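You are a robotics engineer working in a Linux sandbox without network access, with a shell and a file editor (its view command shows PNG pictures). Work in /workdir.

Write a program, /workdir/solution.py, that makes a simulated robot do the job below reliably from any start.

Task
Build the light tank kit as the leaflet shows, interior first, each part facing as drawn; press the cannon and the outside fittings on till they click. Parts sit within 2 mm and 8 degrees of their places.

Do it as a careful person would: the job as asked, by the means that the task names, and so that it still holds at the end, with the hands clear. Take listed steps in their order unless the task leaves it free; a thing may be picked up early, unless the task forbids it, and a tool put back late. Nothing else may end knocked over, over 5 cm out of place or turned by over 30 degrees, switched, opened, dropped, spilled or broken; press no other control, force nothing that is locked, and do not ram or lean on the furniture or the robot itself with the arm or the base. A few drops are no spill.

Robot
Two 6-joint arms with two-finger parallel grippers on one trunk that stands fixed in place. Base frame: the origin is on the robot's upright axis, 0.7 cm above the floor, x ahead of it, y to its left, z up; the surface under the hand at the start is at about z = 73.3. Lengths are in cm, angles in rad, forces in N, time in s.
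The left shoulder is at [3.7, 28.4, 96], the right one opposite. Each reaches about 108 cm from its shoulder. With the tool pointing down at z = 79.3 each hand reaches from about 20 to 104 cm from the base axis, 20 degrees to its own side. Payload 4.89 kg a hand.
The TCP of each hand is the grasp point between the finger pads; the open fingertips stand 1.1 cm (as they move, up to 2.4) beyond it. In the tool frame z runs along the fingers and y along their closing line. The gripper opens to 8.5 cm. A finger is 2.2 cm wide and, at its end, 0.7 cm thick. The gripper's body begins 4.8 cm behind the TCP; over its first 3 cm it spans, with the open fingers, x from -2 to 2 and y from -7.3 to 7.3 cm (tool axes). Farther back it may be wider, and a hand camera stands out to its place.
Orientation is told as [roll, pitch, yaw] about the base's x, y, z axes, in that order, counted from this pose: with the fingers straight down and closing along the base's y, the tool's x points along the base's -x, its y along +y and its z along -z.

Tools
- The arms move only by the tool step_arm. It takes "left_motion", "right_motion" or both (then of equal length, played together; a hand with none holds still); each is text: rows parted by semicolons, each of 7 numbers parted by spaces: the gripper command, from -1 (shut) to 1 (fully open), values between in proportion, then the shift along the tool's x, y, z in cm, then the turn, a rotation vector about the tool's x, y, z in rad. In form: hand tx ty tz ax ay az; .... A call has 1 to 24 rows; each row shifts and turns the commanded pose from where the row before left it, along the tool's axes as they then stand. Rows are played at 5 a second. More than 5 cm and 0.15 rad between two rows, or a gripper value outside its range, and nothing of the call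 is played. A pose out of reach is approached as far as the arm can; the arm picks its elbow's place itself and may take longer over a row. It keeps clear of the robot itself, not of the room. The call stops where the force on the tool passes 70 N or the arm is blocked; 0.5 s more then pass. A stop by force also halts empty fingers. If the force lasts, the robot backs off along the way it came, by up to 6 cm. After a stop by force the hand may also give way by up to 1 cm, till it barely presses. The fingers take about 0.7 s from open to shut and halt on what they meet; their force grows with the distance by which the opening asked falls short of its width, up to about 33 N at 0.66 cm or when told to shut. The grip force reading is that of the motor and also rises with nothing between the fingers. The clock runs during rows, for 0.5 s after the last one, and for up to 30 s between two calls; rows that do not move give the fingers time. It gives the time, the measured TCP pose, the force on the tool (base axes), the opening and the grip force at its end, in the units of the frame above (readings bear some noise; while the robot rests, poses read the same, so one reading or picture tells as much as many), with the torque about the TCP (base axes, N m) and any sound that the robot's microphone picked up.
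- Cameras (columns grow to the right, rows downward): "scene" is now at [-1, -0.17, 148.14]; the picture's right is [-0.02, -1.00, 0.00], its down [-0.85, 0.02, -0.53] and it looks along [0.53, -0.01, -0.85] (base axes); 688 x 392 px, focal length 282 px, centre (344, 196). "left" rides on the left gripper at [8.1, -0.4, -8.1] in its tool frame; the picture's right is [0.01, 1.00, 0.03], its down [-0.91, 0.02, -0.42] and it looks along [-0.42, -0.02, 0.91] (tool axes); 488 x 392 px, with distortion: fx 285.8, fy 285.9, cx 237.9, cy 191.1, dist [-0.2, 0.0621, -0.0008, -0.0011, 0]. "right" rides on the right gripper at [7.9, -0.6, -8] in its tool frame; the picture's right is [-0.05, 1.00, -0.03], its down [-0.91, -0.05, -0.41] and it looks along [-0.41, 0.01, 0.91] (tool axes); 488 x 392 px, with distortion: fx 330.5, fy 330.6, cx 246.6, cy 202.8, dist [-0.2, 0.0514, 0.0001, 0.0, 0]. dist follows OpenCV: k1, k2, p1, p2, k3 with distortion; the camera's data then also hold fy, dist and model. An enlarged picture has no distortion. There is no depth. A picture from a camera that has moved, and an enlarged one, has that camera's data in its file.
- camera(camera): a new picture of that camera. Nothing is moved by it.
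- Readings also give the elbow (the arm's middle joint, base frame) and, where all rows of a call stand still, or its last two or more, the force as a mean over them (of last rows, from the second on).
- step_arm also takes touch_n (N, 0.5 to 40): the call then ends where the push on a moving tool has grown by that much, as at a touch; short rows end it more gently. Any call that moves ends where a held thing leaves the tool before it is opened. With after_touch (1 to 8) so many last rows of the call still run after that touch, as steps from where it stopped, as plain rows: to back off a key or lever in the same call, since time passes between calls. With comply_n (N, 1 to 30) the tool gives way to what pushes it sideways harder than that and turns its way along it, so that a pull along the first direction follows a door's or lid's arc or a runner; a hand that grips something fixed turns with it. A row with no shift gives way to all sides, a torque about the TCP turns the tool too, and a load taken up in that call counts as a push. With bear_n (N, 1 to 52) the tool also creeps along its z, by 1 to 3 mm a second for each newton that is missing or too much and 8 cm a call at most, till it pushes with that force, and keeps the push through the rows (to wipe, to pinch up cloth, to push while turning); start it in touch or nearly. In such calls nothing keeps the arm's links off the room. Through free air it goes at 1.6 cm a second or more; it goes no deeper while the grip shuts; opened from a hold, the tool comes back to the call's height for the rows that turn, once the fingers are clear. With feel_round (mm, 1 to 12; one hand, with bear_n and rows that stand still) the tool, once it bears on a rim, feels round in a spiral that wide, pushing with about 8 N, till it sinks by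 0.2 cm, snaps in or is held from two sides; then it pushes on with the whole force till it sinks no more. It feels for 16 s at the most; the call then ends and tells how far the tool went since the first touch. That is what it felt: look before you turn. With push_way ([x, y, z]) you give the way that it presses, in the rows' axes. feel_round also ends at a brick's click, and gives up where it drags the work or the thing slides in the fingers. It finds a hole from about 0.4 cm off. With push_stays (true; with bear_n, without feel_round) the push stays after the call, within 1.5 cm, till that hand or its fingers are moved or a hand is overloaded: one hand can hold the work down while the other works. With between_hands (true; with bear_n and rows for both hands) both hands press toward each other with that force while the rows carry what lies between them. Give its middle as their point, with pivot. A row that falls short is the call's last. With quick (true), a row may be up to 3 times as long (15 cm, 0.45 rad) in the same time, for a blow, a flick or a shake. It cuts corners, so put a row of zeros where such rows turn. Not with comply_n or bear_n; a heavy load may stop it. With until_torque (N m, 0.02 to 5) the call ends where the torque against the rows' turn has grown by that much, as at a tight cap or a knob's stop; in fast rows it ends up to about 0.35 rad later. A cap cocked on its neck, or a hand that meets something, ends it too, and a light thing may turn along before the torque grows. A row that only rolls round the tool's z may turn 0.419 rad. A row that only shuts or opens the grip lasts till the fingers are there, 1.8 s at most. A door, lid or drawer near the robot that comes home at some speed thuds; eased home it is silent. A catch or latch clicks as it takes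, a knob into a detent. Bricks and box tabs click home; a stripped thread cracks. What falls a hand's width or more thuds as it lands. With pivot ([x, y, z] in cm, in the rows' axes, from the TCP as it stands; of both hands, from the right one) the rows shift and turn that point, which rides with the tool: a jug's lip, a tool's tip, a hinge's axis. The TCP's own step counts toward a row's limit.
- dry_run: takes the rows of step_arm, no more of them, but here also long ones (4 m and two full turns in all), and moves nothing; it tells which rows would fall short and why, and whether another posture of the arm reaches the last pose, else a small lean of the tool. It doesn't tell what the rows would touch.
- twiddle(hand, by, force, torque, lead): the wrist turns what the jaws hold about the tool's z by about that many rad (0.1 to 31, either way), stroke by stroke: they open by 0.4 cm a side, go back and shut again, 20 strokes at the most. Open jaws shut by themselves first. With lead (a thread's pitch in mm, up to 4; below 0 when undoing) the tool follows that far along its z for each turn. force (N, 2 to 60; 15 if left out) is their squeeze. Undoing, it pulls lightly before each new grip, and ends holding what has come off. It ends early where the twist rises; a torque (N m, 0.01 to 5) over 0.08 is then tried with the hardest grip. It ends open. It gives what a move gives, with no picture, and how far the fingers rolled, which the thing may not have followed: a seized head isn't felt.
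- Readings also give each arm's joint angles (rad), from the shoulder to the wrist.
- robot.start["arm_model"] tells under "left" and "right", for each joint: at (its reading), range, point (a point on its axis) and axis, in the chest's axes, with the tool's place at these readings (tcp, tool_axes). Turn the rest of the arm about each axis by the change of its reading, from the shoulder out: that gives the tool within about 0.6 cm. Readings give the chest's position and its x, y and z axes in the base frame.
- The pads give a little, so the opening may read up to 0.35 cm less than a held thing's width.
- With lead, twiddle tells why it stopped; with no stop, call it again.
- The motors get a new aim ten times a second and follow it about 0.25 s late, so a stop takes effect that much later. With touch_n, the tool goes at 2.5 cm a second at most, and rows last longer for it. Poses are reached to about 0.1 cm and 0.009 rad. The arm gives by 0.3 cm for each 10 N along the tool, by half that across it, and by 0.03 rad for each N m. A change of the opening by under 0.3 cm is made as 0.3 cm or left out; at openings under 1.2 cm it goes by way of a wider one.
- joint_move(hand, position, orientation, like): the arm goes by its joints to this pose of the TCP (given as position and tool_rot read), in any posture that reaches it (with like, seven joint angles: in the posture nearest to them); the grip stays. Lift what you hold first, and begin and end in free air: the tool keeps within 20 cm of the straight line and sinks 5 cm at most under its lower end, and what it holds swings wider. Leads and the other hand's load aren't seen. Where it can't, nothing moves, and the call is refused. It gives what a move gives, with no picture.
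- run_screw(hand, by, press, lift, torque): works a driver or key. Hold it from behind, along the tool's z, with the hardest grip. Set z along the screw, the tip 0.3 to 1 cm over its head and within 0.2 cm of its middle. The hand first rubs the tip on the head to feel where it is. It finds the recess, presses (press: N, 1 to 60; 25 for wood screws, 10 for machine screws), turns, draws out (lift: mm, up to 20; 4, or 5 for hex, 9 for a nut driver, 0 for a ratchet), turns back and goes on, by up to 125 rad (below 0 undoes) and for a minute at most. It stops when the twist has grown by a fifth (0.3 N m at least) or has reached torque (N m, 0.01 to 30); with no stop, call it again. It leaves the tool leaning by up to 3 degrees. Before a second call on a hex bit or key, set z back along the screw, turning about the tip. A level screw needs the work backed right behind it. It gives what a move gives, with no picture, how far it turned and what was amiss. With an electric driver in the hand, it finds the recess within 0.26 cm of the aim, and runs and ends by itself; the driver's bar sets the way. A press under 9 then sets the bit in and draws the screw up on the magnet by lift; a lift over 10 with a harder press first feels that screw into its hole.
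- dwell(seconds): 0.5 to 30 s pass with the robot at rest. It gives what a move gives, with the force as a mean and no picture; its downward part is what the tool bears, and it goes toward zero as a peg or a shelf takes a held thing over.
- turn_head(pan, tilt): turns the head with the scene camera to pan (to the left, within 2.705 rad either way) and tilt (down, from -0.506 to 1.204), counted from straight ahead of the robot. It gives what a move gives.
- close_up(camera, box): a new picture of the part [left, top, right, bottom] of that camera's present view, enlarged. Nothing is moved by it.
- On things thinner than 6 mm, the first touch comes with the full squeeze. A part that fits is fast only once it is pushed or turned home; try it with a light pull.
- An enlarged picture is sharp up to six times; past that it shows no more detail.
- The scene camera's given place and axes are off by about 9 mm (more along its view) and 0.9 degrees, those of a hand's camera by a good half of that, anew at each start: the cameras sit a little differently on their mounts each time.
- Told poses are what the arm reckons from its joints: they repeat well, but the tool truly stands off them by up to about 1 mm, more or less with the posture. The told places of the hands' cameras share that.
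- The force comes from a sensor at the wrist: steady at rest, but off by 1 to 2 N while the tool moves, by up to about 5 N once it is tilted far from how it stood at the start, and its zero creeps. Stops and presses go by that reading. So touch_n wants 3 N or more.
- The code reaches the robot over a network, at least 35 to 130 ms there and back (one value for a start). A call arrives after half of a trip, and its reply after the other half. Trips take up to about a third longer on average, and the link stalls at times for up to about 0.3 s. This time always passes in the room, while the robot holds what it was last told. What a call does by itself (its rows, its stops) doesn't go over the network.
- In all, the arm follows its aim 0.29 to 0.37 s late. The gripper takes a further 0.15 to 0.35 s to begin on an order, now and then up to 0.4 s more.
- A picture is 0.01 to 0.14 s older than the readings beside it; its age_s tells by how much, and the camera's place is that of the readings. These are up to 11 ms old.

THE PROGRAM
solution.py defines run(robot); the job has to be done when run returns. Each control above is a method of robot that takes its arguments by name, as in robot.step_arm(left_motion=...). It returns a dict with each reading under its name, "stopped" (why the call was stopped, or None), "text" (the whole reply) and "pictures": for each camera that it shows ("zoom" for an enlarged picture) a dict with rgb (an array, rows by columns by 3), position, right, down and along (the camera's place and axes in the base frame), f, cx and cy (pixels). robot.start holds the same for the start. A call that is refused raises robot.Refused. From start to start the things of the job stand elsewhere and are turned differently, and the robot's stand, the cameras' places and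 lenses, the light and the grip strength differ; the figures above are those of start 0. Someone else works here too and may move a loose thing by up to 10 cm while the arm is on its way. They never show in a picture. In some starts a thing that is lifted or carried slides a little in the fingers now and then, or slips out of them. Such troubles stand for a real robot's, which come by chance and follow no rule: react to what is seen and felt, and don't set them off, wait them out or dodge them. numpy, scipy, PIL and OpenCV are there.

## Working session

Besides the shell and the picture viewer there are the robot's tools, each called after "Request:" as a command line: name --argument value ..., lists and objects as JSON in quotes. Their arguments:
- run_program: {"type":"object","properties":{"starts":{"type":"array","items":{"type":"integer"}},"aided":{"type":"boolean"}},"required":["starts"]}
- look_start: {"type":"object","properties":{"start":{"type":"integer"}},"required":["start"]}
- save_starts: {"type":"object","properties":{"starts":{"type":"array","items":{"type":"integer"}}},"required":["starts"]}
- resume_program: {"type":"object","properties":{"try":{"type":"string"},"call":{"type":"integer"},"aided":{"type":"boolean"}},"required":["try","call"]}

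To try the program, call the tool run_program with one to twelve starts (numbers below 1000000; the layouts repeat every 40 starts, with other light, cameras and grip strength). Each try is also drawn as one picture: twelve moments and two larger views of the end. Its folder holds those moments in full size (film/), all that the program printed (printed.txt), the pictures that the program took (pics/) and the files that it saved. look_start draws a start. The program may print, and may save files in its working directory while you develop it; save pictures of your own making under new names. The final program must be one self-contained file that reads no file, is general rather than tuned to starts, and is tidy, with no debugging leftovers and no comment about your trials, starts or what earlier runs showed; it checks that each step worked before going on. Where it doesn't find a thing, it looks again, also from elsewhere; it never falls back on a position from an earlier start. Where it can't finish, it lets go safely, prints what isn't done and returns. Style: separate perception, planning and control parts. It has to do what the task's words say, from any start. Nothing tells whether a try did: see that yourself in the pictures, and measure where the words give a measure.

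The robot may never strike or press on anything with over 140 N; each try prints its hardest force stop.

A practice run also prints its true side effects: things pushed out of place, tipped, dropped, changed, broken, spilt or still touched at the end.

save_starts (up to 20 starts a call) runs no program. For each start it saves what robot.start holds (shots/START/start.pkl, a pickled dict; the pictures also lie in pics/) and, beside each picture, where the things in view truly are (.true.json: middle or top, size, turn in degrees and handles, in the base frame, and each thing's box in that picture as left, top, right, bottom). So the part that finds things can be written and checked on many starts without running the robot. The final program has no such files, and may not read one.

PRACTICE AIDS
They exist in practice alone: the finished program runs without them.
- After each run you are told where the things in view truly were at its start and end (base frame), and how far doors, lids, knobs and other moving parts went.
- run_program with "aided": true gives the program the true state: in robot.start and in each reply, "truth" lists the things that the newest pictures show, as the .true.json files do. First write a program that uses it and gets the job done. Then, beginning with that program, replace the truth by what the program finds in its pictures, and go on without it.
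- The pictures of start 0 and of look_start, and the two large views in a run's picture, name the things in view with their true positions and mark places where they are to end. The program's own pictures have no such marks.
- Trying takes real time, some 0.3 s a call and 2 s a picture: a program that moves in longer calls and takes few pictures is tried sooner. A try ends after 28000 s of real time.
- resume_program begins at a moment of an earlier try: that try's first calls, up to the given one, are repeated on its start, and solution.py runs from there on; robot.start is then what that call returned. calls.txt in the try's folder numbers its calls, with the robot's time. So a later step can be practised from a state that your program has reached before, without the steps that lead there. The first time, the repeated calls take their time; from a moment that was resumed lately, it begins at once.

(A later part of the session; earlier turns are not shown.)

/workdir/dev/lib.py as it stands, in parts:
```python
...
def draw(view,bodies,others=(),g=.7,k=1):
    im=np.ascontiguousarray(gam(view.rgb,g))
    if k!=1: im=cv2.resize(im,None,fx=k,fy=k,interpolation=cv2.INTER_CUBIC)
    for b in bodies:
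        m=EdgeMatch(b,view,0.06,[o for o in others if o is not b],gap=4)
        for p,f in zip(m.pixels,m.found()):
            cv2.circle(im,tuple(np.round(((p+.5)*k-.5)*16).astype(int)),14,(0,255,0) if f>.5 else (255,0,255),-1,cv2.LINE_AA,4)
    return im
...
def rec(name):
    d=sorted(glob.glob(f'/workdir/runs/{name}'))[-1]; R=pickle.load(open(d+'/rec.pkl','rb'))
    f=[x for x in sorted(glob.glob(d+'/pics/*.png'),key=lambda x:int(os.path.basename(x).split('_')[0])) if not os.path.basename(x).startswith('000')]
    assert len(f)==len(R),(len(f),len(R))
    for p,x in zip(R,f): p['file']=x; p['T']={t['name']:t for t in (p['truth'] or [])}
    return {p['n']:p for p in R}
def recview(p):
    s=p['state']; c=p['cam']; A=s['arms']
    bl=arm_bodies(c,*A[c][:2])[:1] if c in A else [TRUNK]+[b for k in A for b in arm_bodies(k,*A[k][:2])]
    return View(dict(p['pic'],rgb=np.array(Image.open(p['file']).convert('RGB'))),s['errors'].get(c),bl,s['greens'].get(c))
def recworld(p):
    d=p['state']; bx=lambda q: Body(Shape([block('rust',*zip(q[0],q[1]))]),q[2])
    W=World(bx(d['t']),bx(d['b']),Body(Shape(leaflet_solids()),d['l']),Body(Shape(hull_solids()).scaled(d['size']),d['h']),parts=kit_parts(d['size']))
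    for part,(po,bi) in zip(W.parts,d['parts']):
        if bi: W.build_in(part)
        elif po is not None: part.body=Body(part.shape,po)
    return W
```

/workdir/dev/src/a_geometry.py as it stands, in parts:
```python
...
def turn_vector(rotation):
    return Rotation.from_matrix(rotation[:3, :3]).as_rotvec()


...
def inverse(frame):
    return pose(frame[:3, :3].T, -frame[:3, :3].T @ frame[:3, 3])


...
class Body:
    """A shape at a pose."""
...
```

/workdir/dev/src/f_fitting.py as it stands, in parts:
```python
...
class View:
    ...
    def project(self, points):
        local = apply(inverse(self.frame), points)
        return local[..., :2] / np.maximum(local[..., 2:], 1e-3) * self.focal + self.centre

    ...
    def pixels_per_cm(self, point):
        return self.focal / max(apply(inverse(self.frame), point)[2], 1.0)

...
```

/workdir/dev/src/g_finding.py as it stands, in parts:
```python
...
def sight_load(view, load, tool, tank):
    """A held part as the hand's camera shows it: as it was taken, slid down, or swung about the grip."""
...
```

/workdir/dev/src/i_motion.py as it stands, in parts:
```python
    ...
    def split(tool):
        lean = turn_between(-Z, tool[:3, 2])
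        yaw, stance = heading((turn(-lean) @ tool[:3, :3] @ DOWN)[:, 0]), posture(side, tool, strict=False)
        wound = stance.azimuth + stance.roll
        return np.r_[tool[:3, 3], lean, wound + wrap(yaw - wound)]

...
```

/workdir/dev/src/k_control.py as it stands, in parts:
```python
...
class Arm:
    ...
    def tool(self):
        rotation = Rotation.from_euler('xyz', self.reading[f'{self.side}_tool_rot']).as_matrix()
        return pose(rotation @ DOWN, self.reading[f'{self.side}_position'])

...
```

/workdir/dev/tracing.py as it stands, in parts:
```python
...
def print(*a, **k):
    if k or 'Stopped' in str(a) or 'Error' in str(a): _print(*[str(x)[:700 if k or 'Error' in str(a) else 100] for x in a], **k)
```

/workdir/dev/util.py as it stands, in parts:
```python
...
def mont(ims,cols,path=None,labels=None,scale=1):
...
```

```bash
cd /workdir/dev && cat src/l_*.py tracing.py
```

```text
# ======================================================================================
# The job
# ======================================================================================

class Builder:
    """Looks the work place over and builds the parts in, one after the other."""

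    TRIES = 12   # for each part, moves to a better place included
    NUDGES = ((0, 0), (0, 0), (0.16, 0), (-0.16, 0), (0, 0.16), (0, -0.16))

    def __init__(self, robot):
        self.arms = {side: Arm(robot, side) for side in OUTWARD}
        self.eyes = Eyes(robot, self.arms)
        self.world, self.rests = None, {}

    def build(self):
        self.get_bearings()
        self.take_stock()
        for part in self.world.parts:
            self.build_in(part)
        self.withdraw()

    def get_bearings(self):
        for _ in range(3):
            try:
                self.survey()
                return self.calibrate_cameras()
            except Setback as setback:
                print(f'hull: {setback}')
        raise Setback('the hull could not be measured')

    def build_in(self, part):
        upset = False
        for _ in range(self.TRIES):
            try:
                if upset:
                    self.take_stock()
                    self.empty_hands()
                upset = False
                self.carry_once(part)
            except Setback as setback:
                print(f'{part.kind.name}: {setback}')
                upset = True
            if part.built_in:
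                return
        raise Setback(f'the {part.kind.name} could not be built in')

    def carry_once(self, part):
        """Carries the part to its seat or to a better place, or clears a neighbour out of its way."""
        self.find(part)
        if sits(part.body, part, self.world) and (part.clicked or not part.kind.clicks):
            return self.world.build_in(part)
        carry = next_carry(part, self.world, self.hindrances())
        if carry and carry.part is not part:
            self.find(carry.part)
            carry = next_carry(part, self.world, self.hindrances())
        if not carry:
            raise Setback('there is no way to take it')
        arm = self.take_turn(carry.side)
        self.pick_up(arm, carry)
        if carry.seats:
            self.seat(arm, carry)
        else:
            self.set_down(arm, carry)

    def empty_hands(self):
        for arm in self.arms.values():
            if arm.part:
                carry = CarryPlanner(arm.part, self.world, self.hindrances(), arm.side, arm.grasp).to_any_place()
                if not carry:
                    raise Setback(f'there is no place to put the {arm.part.kind.name} down')
                self.set_down(self.take_turn(arm.side), carry)

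    def withdraw(self):
        self.empty_hands()
        self.send_arms(self.rests)

    # ---- Moving about ----

    def other(self, side):
        return next(arm for arm in self.arms.values() if arm.side != side)

    def choose_rests(self, away_from):
        self.rests = {side: resting_pose(side, self.world, away_from) for side in self.arms}

    def hindrances(self):
        """For each arm, the other one at its rest."""
        idle = {side: self.other(side).side for side in self.arms}
        return {side: arm_bodies(idle[side], self.rests[idle[side]], WIDEST) for side in self.arms}

    def travel(self, arm, goal, opening=None):
        if opening and abs(opening - arm.asked_opening) > 0.01:
            arm.asked_opening = opening
        elif np.abs(apply(arm.tool, arm.outline) - apply(goal, arm.outline)).max() < 0.2:
            return
        tools = route(arm.side, arm.tool, goal, arm.outline, self.world, self.other(arm.side).bodies)
        if not tools:
            raise Setback(f'the {arm.side} arm has no clear way')
        arrived = arm.follow(tools)
        if arm.part:
            arm.check_grip()
        if not arrived:
            arm.rise(2.0)
            raise Setback(f'the {arm.side} arm was stopped on its way')

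    def send_arms(self, goals):
        for arm in sorted(self.arms.values(), key=lambda arm: arm.tool[2, 3]):
            self.travel(arm, goals[arm.side])

    def take_turn(self, side):
        """Gives an arm the room to work."""
        idle = self.other(side)
        self.travel(idle, self.rests[idle.side])
        return self.arms[side]

    # ---- Looking ----

    def survey(self):
        """Finds the hull, the leaflet, the board and the table, roughly."""
        for arm in self.arms.values():
            arm.rise(max(HIGHEST - arm.tool[2, 3], 0.1))
        for spot in (None, (60, 0), (55, 30), (55, -30)):
            if spot:
                self.eyes.turn_head_to(np.array([*spot, TABLE_HEIGHT]))
            view = self.eyes.from_head()
            if hull := sight_hull(view):
                view.green = self.eyes.greens['scene'] = green_of(hull, [view])
                self.world = sight_room(view, hull)
                self.choose_rests(hull.middle)
                self.eyes.turn_head_to(hull.middle)
                return
        raise Setback('the hull is nowhere to be seen')

    def clear_the_view(self):
        eye = self.eyes.lenses['scene']['position']
        self.send_arms({side: unhiding_pose(side, self.world, eye) for side in self.arms})

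    def calibrate_cameras(self):
        """Learns the hull's pose, the kit's size and how the cameras sit, from views of the hull."""
        hull, views = self.world.tank, []
        for side in self.arms:
            arm = self.take_turn(side)
            for tool in calibration_viewpoints(side, self.world, self.hindrances()):
                self.travel(arm, tool)
                views.append((side, self.eyes.from_hand(arm, hull.middle, hull.shape.radius + 2)))
        self.clear_the_view()
        views.append(('scene', self.eyes.panorama(hull.points)))
        measures = measure_hull(views, hull)
        if not measures:
            raise Setback('its views do not agree')
        hull, size, self.eyes.errors = measures
        self.eyes.greens = {camera: green_of(hull, [view for name, view in views if name == camera])
                            for camera in self.eyes.errors}
        self.world = sight_room(self.eyes.from_head(), hull)
        self.world.parts = kit_parts(size)

    def take_stock(self):
        """Looks with the head where the tank and all loose parts are."""
        world = self.world
        self.clear_the_view()
        view = self.eyes.panorama(work_area(world, 3.0))
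        tank = sight_tank(view, world.tank, 14, FLAT).body
        if np.abs(tank.points - world.tank.points).max() > 0.4:
            world.tank = tank
        world.board = trimmed(world.board, view, world.things())
        held = [arm.part for arm in self.arms.values()]
        parts = [part for part in world.parts if not part.built_in and part not in held]
        self.note(sight_parts([view], table_patches(view, world), parts, world))

    def note(self, sightings):
        """Takes sightings of parts over; a faint one doesn't oust what is known."""
        moved = [part for part, seen in sightings.items() if not part.body or seen.likeness > 0.4]
        for part in moved:
            part.body = sightings[part].body
        for part in self.world.parts:
            if part.body and part not in moved and any(overlap(part.body, other.body) for other in moved):
                part.body = None

    def look_closely(self, target, radius, looks):
        """Two views of a body and what lies round it, from a hand; the place is added to the looks."""
        tools = {side: arm.tool for side, arm in self.arms.items()}
        viewpoints = stereo_viewpoints(target, self.world, self.hindrances(), tools, looks)
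        if not viewpoints:
            return []
        arm, views = self.take_turn(viewpoints[0]), []
        for tool in viewpoints[1]:
            self.travel(arm, tool, WIDEST)
            views.append(self.eyes.from_hand(arm, target.middle, radius))
        looks.append((views[0].eye + views[1].eye) / 2)
        return views

    def inspect(self, part, target, radius, likely=True):
        """Looks for a part round a body, and measures its neighbours; tells whether it is there.

        A part that isn't plainly upright is looked at from another side too. Where it is likely
        to be, it is sought in any pose.
        """
        world, views = self.world, []
        self.choose_rests(target.middle)
        parts = [part] + [other for other in world.parts if other is not part and not other.built_in
                          and (not other.body or np.linalg.norm(other.body.middle - target.middle) < radius)]
        for _ in range(2):
            views += self.look_closely(target, radius, part.looks)
            patches = [Patch(view, target.middle, (radius, radius), PART_STEP) for view in views]
            sightings = sight_parts(views, patches, parts, world)
            seen = sightings.get(part, NOTHING)
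            if seen.likeness > 0.45 and seen.body.upright or seen.likeness < 0.3 and not likely:
                break
        if views and seen.likeness < 0.45 and (likely or seen.body or world.tank.is_near(target.middle, 6)):
            sightings[part] = best([seen, sight_stray(views, part, target.middle, radius, world)])
        part.body = None
        self.note({other: seen for other, seen in sightings.items() if seen.likeness > 0.3})
        if part.body and part.kind.rivets and part.body.upright:
            part.body = faced_by_rivets(part, views)
        return part.body is not None

    def find(self, part):
        """Measures where a part lies; if it isn't where it was, it is searched for."""
        def is_round(spot, likely):
            spot = np.r_[spot[:2], self.world.level]
            return self.inspect(part, Body(part.shape, shift(spot)), 11.0, likely) and is_there()

        def is_there():
            supposed = part.body
            if not self.inspect(part, supposed, part.shape.radius + 4.5):
                part.mirages.append(supposed.middle)
            return part.body is not None

        lost_at, part.lost_at = part.lost_at, None
        if part.body and is_there() or lost_at is not None and is_round(lost_at, True):
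            return
        for _ in range(2):
            self.take_stock()
            if part.body and is_there():
                return
        if not any(is_round(spot, False) for spot in search_spots(self.world)):
            raise Setback('it is nowhere to be seen')

    # ---- Handling ----

    def pick_up(self, arm, carry):
        part, grasp, world = carry.part, carry.grasp, self.world
        self.travel(arm, approach(part.body.pose @ grasp.hold, 4.5), carry.opening)
        views = [self.eyes.from_hand(arm, part.body.middle, part.shape.radius + 1)]
        others = [world.board, *world.things(without=part)]
        body = fit(part.body, views, others, (0.25, 0.1, 0.05), STANDING)
        if sighting(body, views, others).likeness < 0.2:
            part.body = None
            raise Setback('it has moved')
        tool = body.pose @ grasp.hold
        arm.creep(approach(tool, 3.5), tool)
        short = apply(inverse(tool), arm.tool[:3, 3]) * [1, 0, 1]
        if np.linalg.norm(short) < 0.25:
            arm.set_fingers(0)
        if abs(arm.opening - grasp.width) > 0.25:
            world.misgrips.append(tool)
            arm.set_fingers(carry.opening)
            raise Setback('the fingers did not get hold of it')
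        arm.part, arm.grasp = part, Grasp(grasp.hold @ shift(short), grasp.width)
        part.body = None

    def set_down(self, arm, carry):
        part, tool = arm.part, carry.goal.pose @ arm.grasp.hold
        self.travel(arm, shift(4.5 * Z) @ tool)
        arm.creep(shift(-0.5 * Z) @ tool, stride=0.3, touch=4.0)
        arm.check_grip()
        if arm.tool[2, 3] - tool[2, 3] > 2.0:
            raise Setback('something lies where it was to be set down')
        arm.let_go()
        arm.set_fingers(arm.opening + 0.8)
        part.body = carry.goal
        part.moves += 1

    def sight_load_and_tank(self, arm, point, reaches):
        """Measures in one picture how the part sits in the fingers and where the tank stands."""
        world = self.world
        arm.check_grip()
        view = self.eyes.from_hand(arm, point, 8.0)
        load = sight_load(view, arm.load, arm.tool, world.tank)
        swing = np.linalg.norm(turn_vector(inverse(arm.load.pose) @ load.pose))
        arm.grasp = Grasp(inverse(load.pose) @ arm.tool, arm.grasp.width)
        if swing > 0.1:
            raise Setback('it has turned in the fingers')
        tank = fit(world.tank, [view], [load], reaches, LEVEL)
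        if sighting(tank, [view], [load]).likeness < 0.25:
            raise Setback('the tank has moved')
        world.tank = tank

    def seat(self, arm, carry):
        """Sets the held part on its pegs, presses it home if it has to click, and checks it."""
        part, world = arm.part, self.world
        seat = inverse(world.tank.pose) @ carry.goal.pose
        hover = hover_offset(part.shape, seat, world.tank.shape)

        def tool_at(offset):
            return world.tank.pose @ shift(offset) @ seat @ arm.grasp.hold

        def height():
            return arm.tool[2, 3] - tool_at(0 * Z)[2, 3]

        self.travel(arm, tool_at(Z * (world.tank.shape.high[2] - seat[2, 3] + 1.5)))
        self.sight_load_and_tank(arm, carry.goal.middle, (0.8, 0.4, 0.2, 0.08))
        part.clicked = False
        for nudge in np.array(self.NUDGES) @ [X, Y]:
            arm.creep(tool_at(hover * [1, 1, 0] + Z * max(height() - 1, hover[2])), tool_at(hover))
            self.sight_load_and_tank(arm, carry.goal.middle, (0.3, 0.15, 0.06))
            arm.creep(tool_at(hover + nudge), tool_at(nudge + 0.8 * Z), tool_at(nudge - 0.8 * Z), stride=0.15)
            if height() > 1.2:
                raise Setback('it meets something over its seat')
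            for force in (10, 20, 30, 40, 50) if part.kind.clicks else ():
                if not part.clicked and (force <= 30 or height() < 0.3):
                    arm.press_down(force)
            arm.check_grip()
            if part.clicked if part.kind.clicks else height() < max(0.5, carry.fall + 0.2):
                break
            arm.rise(max(hover[2] - height(), 0.3))
        else:
            raise Setback('it does not go onto its pegs')
        arm.let_go()
        arm.rise(6.0)
        seen = sight_seated(self.eyes.from_hand(arm, carry.goal.middle, 7.0), part, world)
        if sits(seen, part, world, 0.35 if part.clicked else 0.2):
            world.build_in(part)
        else:
            part.body = seen or world.seated(part)


def run(robot):
    builder = Builder(robot)
    try:
        builder.build()
    except (Setback, robot.Refused) as reason:
        parts = builder.world.parts if builder.world else []
        left = [part.kind.name for part in parts if not part.built_in] if parts else ['all']
        print(f'Stopped: {reason}. Parts not built in: {", ".join(left) or "none"}.')
        if builder.world:
            with suppress(Setback, robot.Refused):
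                builder.withdraw()


# ---- development tracing (not part of the final program) ----
import time as _time, pickle as _pickle, traceback as _tb
from PIL import Image as _Image
np.set_printoptions(suppress=True, precision=2, linewidth=200)
_LOG = open('trace.txt', 'w'); _T0 = _time.time(); _N = [0]; _REC = []; _B = [None]; _TRUTH = {}
def _say(*a): print('[%4d p%d]' % (_time.time() - _T0, _N[0]), *a, file=_LOG, flush=True)
def _d(a, b):
    o = inverse(b) @ a; return '%s %sdeg' % (o[:3, 3], np.degrees(turn_vector(o)).round(1))
def _name(shape): return next((p.kind.name for p in _B[0].world.parts if p.shape is shape), '?')
def _state():
    w = _B[0].world
    box = lambda b: (b.shape.low, b.shape.high, b.pose)
    return w and dict(t=box(w.table), b=box(w.board), l=w.leaflet.pose, h=w.tank.pose, size=w.parts[0].size if w.parts else 1,
                      parts=[(p.body and p.body.pose, p.built_in) for p in w.parts],
                      arms={k: (a.tool, a.opening, a.part and w.parts.index(a.part), a.grasp and (a.grasp.hold, a.grasp.width)) for k, a in _B[0].arms.items()},
                      errors=_B[0].eyes.errors, greens=dict(_B[0].eyes.greens))
class _Robot:
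    def __init__(s, r): s.r = r; s.start = r.start; s.Refused = r.Refused
    def __getattr__(s, n):
        def f(**k):
            r = getattr(s.r, n)(**k)
            for c, p in r.get('pictures', {}).items():
                _N[0] += 1
                _REC.append(dict(n=_N[0], cam=k.get('camera'), pic={a: b for a, b in p.items() if a != 'rgb'}, state=_state(), truth=r.get('truth'), where=[x.name for x in _tb.extract_stack()][-9:]))
            if n == 'step_arm' and (r['stopped'] or r.get('heard') or 'bear_n' in k):
                side = 'left' if 'left_motion' in k else 'right'
                _say('     ', side, 'bear%s' % k['bear_n'] if 'bear_n' in k else '', str(r['stopped'] or '')[:95].replace('the force on the tool ', ''), r.get('heard', ''), np.array(r[side + '_position']), r[side + '_contact_force'], r[side + '_opening'])
            return r
        return f
def _wrap(owner, name, after=None, before=None):
    old = owner[name] if isinstance(owner, dict) else getattr(owner, name)
    def new(*a, **k):
        if before: before(*a, **k)
        r = old(*a, **k)
        if after: after(r, *a, **k)
        return r
    owner.__setitem__(name, new) if isinstance(owner, dict) else setattr(owner, name, new)
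_G = globals()
_wrap(Builder, '__init__', before=lambda s, r: _B.__setitem__(0, s))
_wrap(_G, 'measure_hull', lambda r, *a: r and _say('CAL', r[0].pose[:3, 3], '%.2f size %.4f' % (np.degrees(heading(r[0].pose[:3, 0])), r[1]), ' '.join('%s%.2f' % x for x in measure_hull.seen[0]), measure_hull.seen[1], {k: _d(e, np.eye(4)) for k, e in r[2].items()}))
_wrap(_G, 'sight_parts', lambda r, v, *a: _say(' seen%d' % len(v), '; '.join('%s %.2f' % (p.kind.name, s.likeness) + (' %s t%d' % (s.body.middle.round(1), np.degrees(np.arccos(min(s.body.pose[2, 2], 1))))) * bool(len(v) > 1 or s.likeness < .45) for p, s in r.items()), '| unseen', [p.kind.name for p in a[1] if p not in r]))
def _carry(c, *a):
    if not c: return _say(' NO CARRY')
    h = c.grasp.hold
    _say('CARRY %s %s c%.1f t%d/%d %s z%.2f w%.2f f%.2f o%.1f %s' % (c.part.kind.name, c.side, c.cost, np.degrees(tilt(c.part.body.pose @ h)), np.degrees(tilt(c.goal.pose @ h)), 'XYZ'[np.abs(h[:3, 1]).argmax()], apply(h, [0, 0, fingertip(c.grasp.width)])[2], c.grasp.width, c.fall, c.opening - c.grasp.width, 'SEAT' if c.seats else 'MOVE %s' % c.goal.middle))
_wrap(_G, 'next_carry', _carry)
_wrap(Builder, 'pick_up', lambda r, s, arm, c: _say('  held %.2f' % arm.opening, _d(arm.grasp.hold, c.grasp.hold)))
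_wrap(_G, 'sight_load', lambda r, v, load, tool, t: _say('  load', ' | '.join('%.2f %s' % (s.likeness, _d(s.body.pose @ inverse(load.pose) @ tool, tool)) + '*' * (s.body is r) for s in sight_load.seen)))
_wrap(_G, 'sight_seated', lambda r, v, p, w: _say('  seated' + ' NOT' * (not sits(r, p, w)), ' | '.join('%.2f %s' % (s.likeness, _d(s.body.pose, w.seated(p).pose)) + '*' * (s.body is r) for s in sight_seated.seen)))
_wrap(_G, 'sight_stray', lambda s, v, p, *a: _say(' STRAY %s %.2f' % (p.kind.name, s.likeness), s.body and (s.body.middle.round(1), s.body.pose[:3, 2])))
_wrap(Arm, 'follow', lambda r, a, tools, **k: r and np.abs(a.tool - tools[-1])[:3, 3].max() > .35 and _say('  SHORT', a.side, tools[-1][:3, 3], _d(a.tool, tools[-1]), np.array(posture(a.side, tools[-1], False)[:3]), a.reading['text'][:200].replace('\n', ' ')))
def _sighting(r, body, *a, **k):
    caller = _tb.extract_stack(limit=3)[0].name; w = _B[0].world
    if caller == 'sight_load_and_tank': _say('  tank %.2f' % r.likeness, _d(body.pose, w.tank.pose))
    if caller == 'pick_up': _say('  pre %.2f' % r.likeness, [_d(body.pose, p.body.pose) for p in w.parts if p.shape is body.shape and p.body][0])
_wrap(_G, 'sighting', _sighting)
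_wrap(Arm, 'let_go', before=lambda a: _say('  let go at', _d(a.load.pose, _B[0].world.tank.pose @ a.part.seat), a.opening))
_wrap(Setback, '__init__', before=lambda s, *a: _say('SETBACK', *a))
_run = run
def run(robot):
    try: _run(_Robot(robot))
    except Exception: print(_tb.format_exc()[-900:]); _say(_tb.format_exc())
    finally:
        _pickle.dump(_REC, open('rec.pkl', 'wb')); _say('END')
_print = print
def print(*a, **k):
    if k or 'Stopped' in str(a) or 'Error' in str(a): _print(*[str(x)[:700 if k or 'Error' in str(a) else 100] for x in a], **k)
```

```bash
cd /workdir/dev && cat lib.py util.py t19.py t22.py t23.py par.sh tr.py hist.py; ls ../runs | tail -30
```

```text
import re,sys
from util import *
def source(*pre): return ''.join(open(f).read() for f in sorted(glob.glob('/workdir/dev/src/*.py')) if not pre or os.path.basename(f)[0] in pre)
open('/tmp/all_src.py','w').write(source())
exec(compile(source(),'/tmp/all_src.py','exec'))
SCALES=np.load('/workdir/dev/scales.npy')*1.004
np.set_printoptions(suppress=True,precision=3,linewidth=170)
def draw(view,bodies,others=(),g=.7,k=1):
    im=np.ascontiguousarray(gam(view.rgb,g))
    if k!=1: im=cv2.resize(im,None,fx=k,fy=k,interpolation=cv2.INTER_CUBIC)
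    for b in bodies:
        m=EdgeMatch(b,view,0.06,[o for o in others if o is not b],gap=4)
        for p,f in zip(m.pixels,m.found()):
            cv2.circle(im,tuple(np.round(((p+.5)*k-.5)*16).astype(int)),14,(0,255,0) if f>.5 else (255,0,255),-1,cv2.LINE_AA,4)
    return im
def truepose(t,shape): 
    R=turn(Z*np.radians(t['yaw'])); return pose(R,np.array(t['centre'])-R@shape.middle)
NAMES={'hull':'tank lower hull','gearbox':'model gearbox','seat':'model seat','shell_bin':'shell bin','engine':'model engine','radiator':'model radiator','fuel_cell':'model fuel cell','nose_deck':'tank nose deck','turret_deck':'tank turret deck','grille_deck':'tank grille deck','exhaust_deck':'tank exhaust deck','turret':'tank turret','cannon':'model cannon','cupola':'tank cupola','searchlight':'model searchlight','hatch':'round tank hatch'}
MOS=(0,1,2,5,8,9,15,17,22,26,27,39)
def mosaic(st):
    L=loadrun(f'008_start{st}')['log']; w=[p for p in L if p['tag']=='wide'][0]; H,W=w['rgb'].shape[:2]
    big=cv2.resize(w['rgb'],None,fx=5,fy=5,interpolation=cv2.INTER_CUBIC); f,cx,cy=w['f']*5,w['cx']*5,w['cy']*5
    ref=big.copy()
    for p in L:
        if p['tag']!='tile': continue
        k=f/p['f']; M=np.array([[k,0,cx-.5-k*(p['cx']-.5)],[0,k,cy-.5-k*(p['cy']-.5)]])
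        im=cv2.warpAffine(p['rgb'],M,(5*W,5*H),flags=cv2.INTER_CUBIC,borderMode=cv2.BORDER_REPLICATE); m=cv2.warpAffine(np.ones(p['rgb'].shape[:2],np.uint8),M,(5*W,5*H),flags=cv2.INTER_NEAREST)>0
        big[m]=np.clip(im[m]*(ref[m].mean(0)/im[m].mean(0)),0,255)
    return dict(w,rgb=big,f=f,cx=cx,cy=cy),w,L[0]
TN={'gearbox':'model gearbox','seat':'model seat','shell bin':'shell bin','engine':'model engine','radiator':'model radiator','fuel cell':'model fuel cell','nose deck':'tank nose deck','turret deck':'tank turret deck','grille deck':'tank grille deck','exhaust deck':'tank exhaust deck','turret':'tank turret','cannon':'model cannon','cupola':'tank cupola','searchlight':'model searchlight','hatch':'round tank hatch','crate':'model locker','drum':'model fuel drum'}
def fakeworld(st):
    d=pickle.load(open('/workdir/dev/worlds.pkl','rb'))[st]; s=SCALES[st]; T=truth(st); rng=np.random.default_rng(st)
    bx=lambda q: Body(Shape([block('rust',*zip(q[0],q[1]))]),q[2])
    W=World(bx(d['t']),bx(d['b']),Body(Shape(leaflet_solids()),d['l']),Body(Shape(hull_solids()).scaled(s),d['h']),parts=kit_parts(s))
    for p in W.parts:
        t=T.get(TN[p.kind.name])
        if t:
            R=turn(Z*np.radians(t['yaw']))@(resting_turns(p.shape,1)[1] if t['tilt']>60 else np.eye(3)); c=np.array(t['centre'])
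            b=laid_at(p.shape,R,c)[0]; p.body=b.moved(shift(Z*(W.ground(b.points).max()-c[2])))
        else:
            while True:
                c=apply(W.board.pose,rng.uniform(W.board.shape.low-[2,12,0],W.board.shape.high+[6,0,0])); c[2]=W.level
                b=laid_at(p.shape,turn(Z*rng.uniform(0,7))@resting_turns(p.shape,1)[p.kind.name=='drum'],c)[0]
                if gap(apply(b.pose,b.shape.skeleton),W.things(),2)>1: break
            p.body=b.moved(shift(Z*(W.ground(b.points).max()-c[2])))
    return W
def rec(name):
    d=sorted(glob.glob(f'/workdir/runs/{name}'))[-1]; R=pickle.load(open(d+'/rec.pkl','rb'))
    f=[x for x in sorted(glob.glob(d+'/pics/*.png'),key=lambda x:int(os.path.basename(x).split('_')[0])) if not os.path.basename(x).startswith('000')]
    assert len(f)==len(R),(len(f),len(R))
    for p,x in zip(R,f): p['file']=x; p['T']={t['name']:t for t in (p['truth'] or [])}
    return {p['n']:p for p in R}
def recview(p):
    s=p['state']; c=p['cam']; A=s['arms']
    bl=arm_bodies(c,*A[c][:2])[:1] if c in A else [TRUNK]+[b for k in A for b in arm_bodies(k,*A[k][:2])]
    return View(dict(p['pic'],rgb=np.array(Image.open(p['file']).convert('RGB'))),s['errors'].get(c),bl,s['greens'].get(c))
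def recworld(p):
    d=p['state']; bx=lambda q: Body(Shape([block('rust',*zip(q[0],q[1]))]),q[2])
    W=World(bx(d['t']),bx(d['b']),Body(Shape(leaflet_solids()),d['l']),Body(Shape(hull_solids()).scaled(d['size']),d['h']),parts=kit_parts(d['size']))
    for part,(po,bi) in zip(W.parts,d['parts']):
        if bi: W.build_in(part)
        elif po is not None: part.body=Body(part.shape,po)
    return W
import pickle, json, numpy as np, cv2, glob, os
from PIL import Image
def truth(i):
    T={}
    for c in ['scene','left','right']:
        for t in json.load(open(f'/workdir/shots/{i}/pics/000_{c}.true.json'))['things']: T[t['name']]=t
    return T
def start(i): return pickle.load(open(f'/workdir/shots/{i}/start.pkl','rb'))
def mont(ims,cols,path=None,labels=None,scale=1):
    h=max(i.shape[0] for i in ims); w=max(i.shape[1] for i in ims)
    rows=(len(ims)+cols-1)//cols
    M=np.zeros((rows*h,cols*w,3),np.uint8)
    for k,im in enumerate(ims):
        if im.ndim==2: im=np.dstack([im]*3)
        im=np.ascontiguousarray(np.clip(im,0,255).astype(np.uint8))
        if labels: 
            cv2.putText(im,str(labels[k]),(3,14),0,0.45,(0,0,0),3);cv2.putText(im,str(labels[k]),(3,14),0,0.45,(255,255,0),1)
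        M[k//cols*h:k//cols*h+im.shape[0],k%cols*w:k%cols*w+im.shape[1]]=im
    if scale!=1: M=cv2.resize(M,None,fx=scale,fy=scale,interpolation=cv2.INTER_AREA if scale<1 else cv2.INTER_CUBIC)
    if path: Image.fromarray(M).save(path)
    return M
def loadrun(name,pk='log.pkl'):
    d=f'/workdir/runs/{name}'; d=d if os.path.isdir(d) else sorted(glob.glob(d+'*'))[-1]
    L=pickle.load(open(d+'/'+pk,'rb'))
    f=[x for x in sorted(glob.glob(d+'/pics/*.png'),key=lambda x:int(os.path.basename(x).split('_')[0])) if not os.path.basename(x).startswith('000')]
    assert len(f)==len(L['log']),(len(f),len(L['log']))
    for p,x in zip(L['log'],f): p['rgb']=np.array(Image.open(x).convert('RGB')); p['file']=x
    return L
def gam(im,g=0.7): return (255*(im/255.)**g).astype(np.uint8)
# replay a stereo look: t19.py RUN n partname
from lib import *
R=rec(sys.argv[1]); ims=[]
for n in map(int,sys.argv[2].split(',')):
    V=[recview(R[n-1]),recview(R[n])]; W=recworld(R[n]); part=[p for p in W.parts if p.kind.name==sys.argv[3] and not p.built_in][0]; target=part.body
    radius=part.shape.radius+4.5
    parts=[part]+[o for o in W.parts if o is not part and not o.built_in and (not o.body or np.linalg.norm(o.body.middle-target.middle)<radius)]
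    S=sight_parts(V,[Patch(v,target.middle,(radius,radius),PART_STEP) for v in V],parts,W)
    print('was',target.middle,target.pose[:3,2],[(t['centre'],t['yaw'],t['tilt']) for t in R[n]['truth'] or [] if t['name']==TN[sys.argv[3]]])
    for s in sorted([s for s in sight_parts.all if s.body.shape is part.shape],key=lambda s:-s.likeness)[:6]: print('  %.2f'%s.likeness,s.body.middle,s.body.pose[:3,2],'%.2f'%edge_share(s.body,V,[W.board],4))
    ims+=[draw(v,[s.body for s in S.values()]+[W.board],[W.board]) for v in V]
mont(ims,2,'v/a.png',scale=1 if len(ims)<3 else .8)
from lib import *
import time
for r in sys.argv[1:]:
    R=rec(r); P=[]
    for n,p in R.items():
        if 'calibrate_cameras' in p['where']:
            if p['cam']=='scene': break
            P.append(p)
    t=time.time(); hull=Body(Shape(hull_solids()),P[0]['state']['h']); M=measure_hull([(p['cam'],recview(p)) for p in P],hull); h=truth(int(r.split('start')[1])%40)['tank lower hull']
    print(r,len(P),M and '%.4f %.4f z %.2f'%(M[1],SCALES[int(r.split('start')[1])%40],M[0].pose[2,3]-h['centre'][2]+2.5*M[1]),' '.join('%s%.2f'%x for x in measure_hull.seen[0]),measure_hull.seen[1],'%ds'%(time.time()-t))
from lib import *
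for r in sys.argv[1:]:
    R=rec(r); out=[]
    for n,p in R.items():
        if 'sight_load_and_tank' not in p['where']: continue
        v=recview(p); W=recworld(p); tool,op,k,(hold,w)=p['state']['arms'][p['cam']]; b=Body(W.parts[k].shape,tool@inverse(hold))
        c=sight_load(v,b,tool,W.tank); S=sight_load.seen
        if c is not S[0].body or S[0].likeness<.4: print(r,n,W.parts[k].kind.name,' | '.join('%.2f %s %d'%(s.likeness,(tool[:3,:3].T@(s.body.middle-b.middle)).round(2),np.degrees(np.linalg.norm(turn_vector(inverse(b.pose)@s.body.pose))))+'*'*(s.body is c) for s in S))
        if n>165: break
#!/bin/bash
# usage: par.sh script args...  (two processes)
export OMP_NUM_THREADS=1 OPENBLAS_NUM_THREADS=1; s=$1; shift; a=(); b=(); i=0
for x in "$@"; do if ((i++%2)); then b+=($x); else a+=($x); fi; done
python $s ${a[@]} > /tmp/o1.txt 2>&1 & python $s ${b[@]} > /tmp/o2.txt 2>&1; wait; cat /tmp/o1.txt /tmp/o2.txt
import sys,re,glob
# compact digest of traces: tr.py RUNGLOB [from-regex [count]]
for d in sorted(glob.glob('/workdir/runs/'+sys.argv[1])):
    L=open(d+'/trace.txt').read().splitlines(); print('==',d.split('/')[-1],L[-1])
    def short(l):
        l=re.sub(r'^\[ *\d+ (p\d+)\]',r'\1',l); l=re.sub(r'stopped in row (\d+) \(\w+ hand\): (.{14}).{0,60}? ?(snap|thud|)\s*(?=\[)',r'r\1 \2 \3',l)
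        return re.sub(r' +',' ',l.replace('-0. ','0 ').replace('0. ','0 ').replace('deg','d').replace('[ ','['))[:200]
    if len(sys.argv)>2:
        i=next(i for i,l in enumerate(L) if re.search(sys.argv[2],l)); skip='seen1|tank |pre |sights' if len(sys.argv)<5 else sys.argv[4]
        for l in [l for l in L[i:] if not re.search(skip,l)][:int(sys.argv[3])]: print(short(l))
    else:
        c=''
        for l in L:
            if 'CARRY' in l: c=l.split('CARRY')[1]
            if 'SETBACK' in l or '70 N' in l or 'Error' in l or 'blocked' in l or 'SHORT' in l or 'NOT' in l or 'STRAY' in l: print(short(l)[:70],'<-',short(c)[:62])
from lib import *
R=rec(sys.argv[1]); last={}
for n,p in R.items():
    for k,t in p['T'].items():
        v=(tuple(t['centre']),t['yaw'],t['tilt'])
        if (len(sys.argv)<3 or sys.argv[2] in k) and v!=last.get(k): print(n,k,v)
        last[k]=v
005_start8
006_start0
007_start0
008_start0
008_start1
008_start15
008_start17
008_start2
008_start22
008_start26
008_start27
008_start39
008_start5
008_start8
008_start9
009_start22
009_start26
010_start0
011_start0
011_start15
011_start5
012_start0
012_start17
012_start5
013_start2
013_start3
013_start4
013_start6
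013_start7
013_start8
```

```bash
cd /workdir/dev && export OMP_NUM_THREADS=1 && time python t19.py 013_start2 74,77 'fuel cell' && time ./par.sh t22.py 013_start8 013_start2 013_start3 013_start4 013_start6 013_start7 012_start17 012_start5
```

```text
was [ 86.979 -40.216  75.79 ] [ 0.684 -0.729  0.003] [([86.7, -39.9, 75.7], -54.0, 90)]
  0.61 [ 86.82  -40.175  75.814] [ 0.685 -0.728  0.009] 0.73
  0.61 [ 86.82  -40.175  75.814] [ 0.685 -0.728  0.009] 0.73
  0.61 [ 86.822 -40.176  75.819] [ 0.686 -0.728  0.011] 0.71
  0.61 [ 86.822 -40.176  75.819] [ 0.686 -0.728  0.011] 0.71
  0.61 [ 86.822 -40.176  75.818] [ 0.686 -0.728  0.011] 0.71
  0.61 [ 86.822 -40.176  75.818] [ 0.686 -0.728  0.011] 0.71
was [57.918  1.027 77.664] [0. 0. 1.] [([58.0, 1.3, 77.4], -134.0, 180)]
  0.59 [57.835  1.23  77.628] [-0.004  0.007 -1.   ] 0.73
  0.59 [57.835  1.23  77.626] [-0.003  0.007 -1.   ] 0.73
  0.58 [57.834  1.23  77.625] [-0.005  0.009 -1.   ] 0.72
  0.57 [57.833  1.23  77.626] [-0.005  0.009 -1.   ] 0.71
  0.44 [57.869  1.168 77.675] [ 0.003 -0.005  1.   ] 0.36
  0.44 [57.869  1.168 77.675] [ 0.003 -0.004  1.   ] 0.35
013_start8 14 1.0530 1.0532 z -0.07 l0.82 l0.80 l0.79 l0.84 l0.78 l0.84 l0.80 r0.80 r0.67 r0.77 r0.84 r0.76 r0.67 r0.75 14 9s
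013_start3 14 1.0476 1.0515 z -0.11 l0.84 l0.76 l0.78 l0.81 l0.77 l0.77 l0.68 r0.75 r0.81 r0.78 r0.86 r0.73 r0.72 r0.87 14 10s
013_start6 14 0.9728 0.9757 z -0.08 l0.71 l0.73 l0.66 l0.74 l0.70 l0.65 l0.67 r0.71 r0.72 r0.67 r0.69 r0.61 r0.70 r0.64 14 10s
012_start17 12 0.9864 0.9764 z 0.03 l0.68 l0.69 l0.59 l0.71 l0.60 l0.68 r0.76 r0.72 r0.71 r0.64 r0.75 r0.80 12 8s
013_start2 14 0.9979 0.9946 z 0.07 l0.74 l0.68 l0.55 l0.72 l0.67 l0.57 l0.51 r0.57 r0.58 r0.74 r0.65 r0.42 r0.54 r0.75 14 9s
013_start4 14 1.0171 1.0213 z -0.07 l0.84 l0.68 l0.79 l0.79 l0.79 l0.72 l0.72 r0.66 r0.71 r0.78 r0.80 r0.76 r0.73 r0.83 14 9s
013_start7 14 0.9245 0.9251 z -0.06 l0.88 l0.77 l0.85 l0.85 l0.84 l0.82 l0.79 r0.77 r0.83 r0.81 r0.83 r0.70 r0.76 r0.87 14 10s
012_start5 12 1.0086 1.0112 z -0.09 l0.83 l0.69 l0.68 l0.86 l0.65 l0.70 r0.74 r0.77 r0.88 r0.77 r0.77 r0.85 12 8s
real	0m4.787s
user	0m4.682s
sys	0m0.084s

real	0m39.451s
user	1m16.483s
sys	0m0.450s
```

View /workdir/dev/v/a.png

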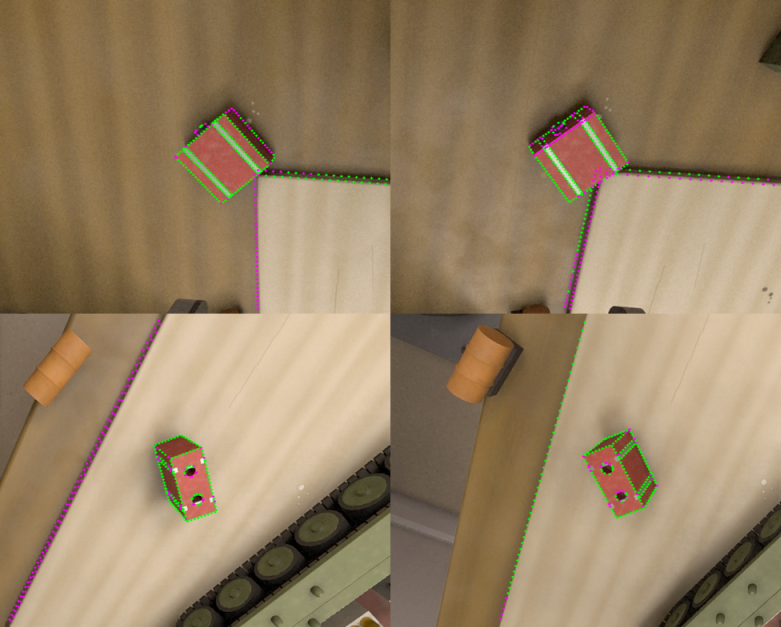

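```bash
cd /workdir/dev && time ./par.sh t23.py 013_start3 012_start0 013_start7 011_start15 013_start4 013_start6 012_start5 012_start17 2>&1 | sed 's/  */ /g' | cut -c1-170
```

```text
013_start3 29 gearbox 0.24 [-0.04 -0.03 0. ] 0 | 0.75 [ 0.01 -0.06 1.24] 0* | 0.64 [-0.06 -0.07 1.19] 8
013_start3 30 gearbox 0.32 [ 0.08 0.04 -0. ] 0 | 0.77 [ 0.02 -0.01 1.25] 0* | 0.48 [-0.07 0.01 0.86] 6
013_start7 62 radiator 0.36 [ 0.01 -0.01 -0. ] 0* | 0.21 [ 0.01 -0.03 1.5 ] 0 | 0.38 [ 0.13 -0.01 -0.13] 0
013_start7 67 fuel cell 0.46 [ 0.01 -0. 0. ] 0 | 0.81 [-0. -0.01 0.39] 0* | 0.80 [-0.03 -0.01 0.43] 0
013_start4 60 radiator 0.27 [-0.02 -0.01 0. ] 0* | 0.22 [ 0.01 -0.04 1.71] 0 | 0.27 [ 0.4 0.15 -0.42] 1
013_start4 108 searchlight 0.24 [ 0.01 0.02 -0. ] 0 | 0.26 [0.01 0.11 0.68] 0* | 0.31 [ 0.8 0.11 -0.83] 6
013_start4 149 drum 0.56 [0.06 0.12 0. ] 0 | 0.43 [ 0.01 -0.05 0.32] 0 | 0.86 [-0.24 0.09 0.04] 33*
012_start5 63 radiator 0.33 [-0.01 0.01 -0. ] 0* | 0.17 [ 0.01 -0. 1.72] 0 | 0.31 [ 0.01 0.01 -0.02] 0
012_start5 168 drum 0.53 [ 0. 0.08 -0. ] 0 | 0.50 [0.01 0.05 0.4 ] 0 | 0.80 [-0.02 -0.08 0.11] 33*
012_start0 57 radiator 0.55 [0.08 0.01 0. ] 0 | 0.81 [0. 0.03 0.42] 0* | 0.81 [-0. 0.03 0.43] 0
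012_start0 155 drum 0.72 [ 0.03 -0.01 -0. ] 0 | 0.15 [-0. -0.08 0.91] 0 | 0.91 [-0.15 -0.02 -0.13] 33*
011_start15 40 seat 0.59 [ 0.22 -0.01 0. ] 0 | 0.64 [0.03 0.02 0.28] 0* | 0.70 [0.09 0.03 0.22] 0
011_start15 41 seat 0.48 [ 0.04 -0.02 0. ] 0 | 0.35 [ 0. -0.01 0.4 ] 0 | 0.67 [-0.14 -0.01 0.18] 1*
011_start15 42 seat 0.41 [ 0.06 -0. 0. ] 0 | 0.37 [0. 0.01 0.42] 0 | 0.62 [-0.13 0.01 0.21] 1*
011_start15 43 seat 0.44 [-0.01 0. 0. ] 0 | 0.24 [0. 0.12 1.26] 0 | 0.65 [-0.22 0.01 0.18] 3*
011_start15 86 engine 0.44 [ 0.14 -0.07 0. ] 0 | 0.72 [ 0. -0.03 0.29] 0* | 0.72 [ 0. -0.03 0.29] 0
012_start17 61 radiator 0.24 [ 0.03 0. -0. ] 0* | 0.16 [0. 0. 1.56] 0 | 0.26 [ 0.1 0.02 -0.07] 0
real	1m47.034s
user	3m13.646s
sys	0m0.867s
```

```bash
cd /workdir/dev && cat > t24.py <<'E'
# draw load fits: t24.py RUN:n ...
from lib import *
ims=[]
for a in sys.argv[1:]:
    r,n=a.split(':'); p=rec(r)[int(n)]
    v=recview(p); W=recworld(p); tool,op,k,(hold,w)=p['state']['arms'][p['cam']]; b=Body(W.parts[k].shape,tool@inverse(hold))
    c=sight_load(v,b,tool,W.tank); S=sight_load.seen
    print(a,' | '.join('%.2f %s %d'%(s.likeness,(tool[:3,:3].T@(s.body.middle-b.middle)).round(2),np.degrees(np.linalg.norm(turn_vector(inverse(b.pose)@s.body.pose))))+'*'*(s.body is c) for s in S))
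    m=v.project(b.middle); h=max(b.shape.radius*v.pixels_per_cm(b.middle)*1.15,50); k=130/h
    for bb in ([],[S[0].body],[c if c is not S[0].body else S[-1].body]):
        im=draw(v,bb,[W.tank],k=k,g=.55); ims.append(cv2.getRectSubPix(im,(260,260),tuple(map(float,(m+.5)*k))))
mont(ims,6,'v/a.png')
E
python t24.py 013_start4:149 012_start5:168 012_start0:155 013_start4:108 013_start4:60 011_start15:41
```

```text
013_start4:149 0.56 [0.06 0.12 0.  ] 0 | 0.43 [ 0.01 -0.05  0.32] 0 | 0.86 [-0.24  0.09  0.04] 33*
012_start5:168 0.53 [ 0.    0.08 -0.  ] 0 | 0.50 [0.01 0.05 0.4 ] 0 | 0.80 [-0.02 -0.08  0.11] 33*
012_start0:155 0.72 [ 0.03 -0.01 -0.  ] 0 | 0.15 [-0.   -0.08  0.91] 0 | 0.91 [-0.15 -0.02 -0.13] 33*
013_start4:108 0.24 [ 0.01  0.02 -0.  ] 0 | 0.26 [0.01 0.11 0.68] 0* | 0.31 [ 0.8   0.11 -0.83] 6
013_start4:60 0.27 [-0.02 -0.01  0.  ] 0* | 0.22 [ 0.01 -0.04  1.71] 0 | 0.27 [ 0.4   0.15 -0.42] 1
011_start15:41 0.48 [ 0.04 -0.02  0.  ] 0 | 0.35 [ 0.   -0.01  0.4 ] 0 | 0.67 [-0.14 -0.01  0.18] 1*
```

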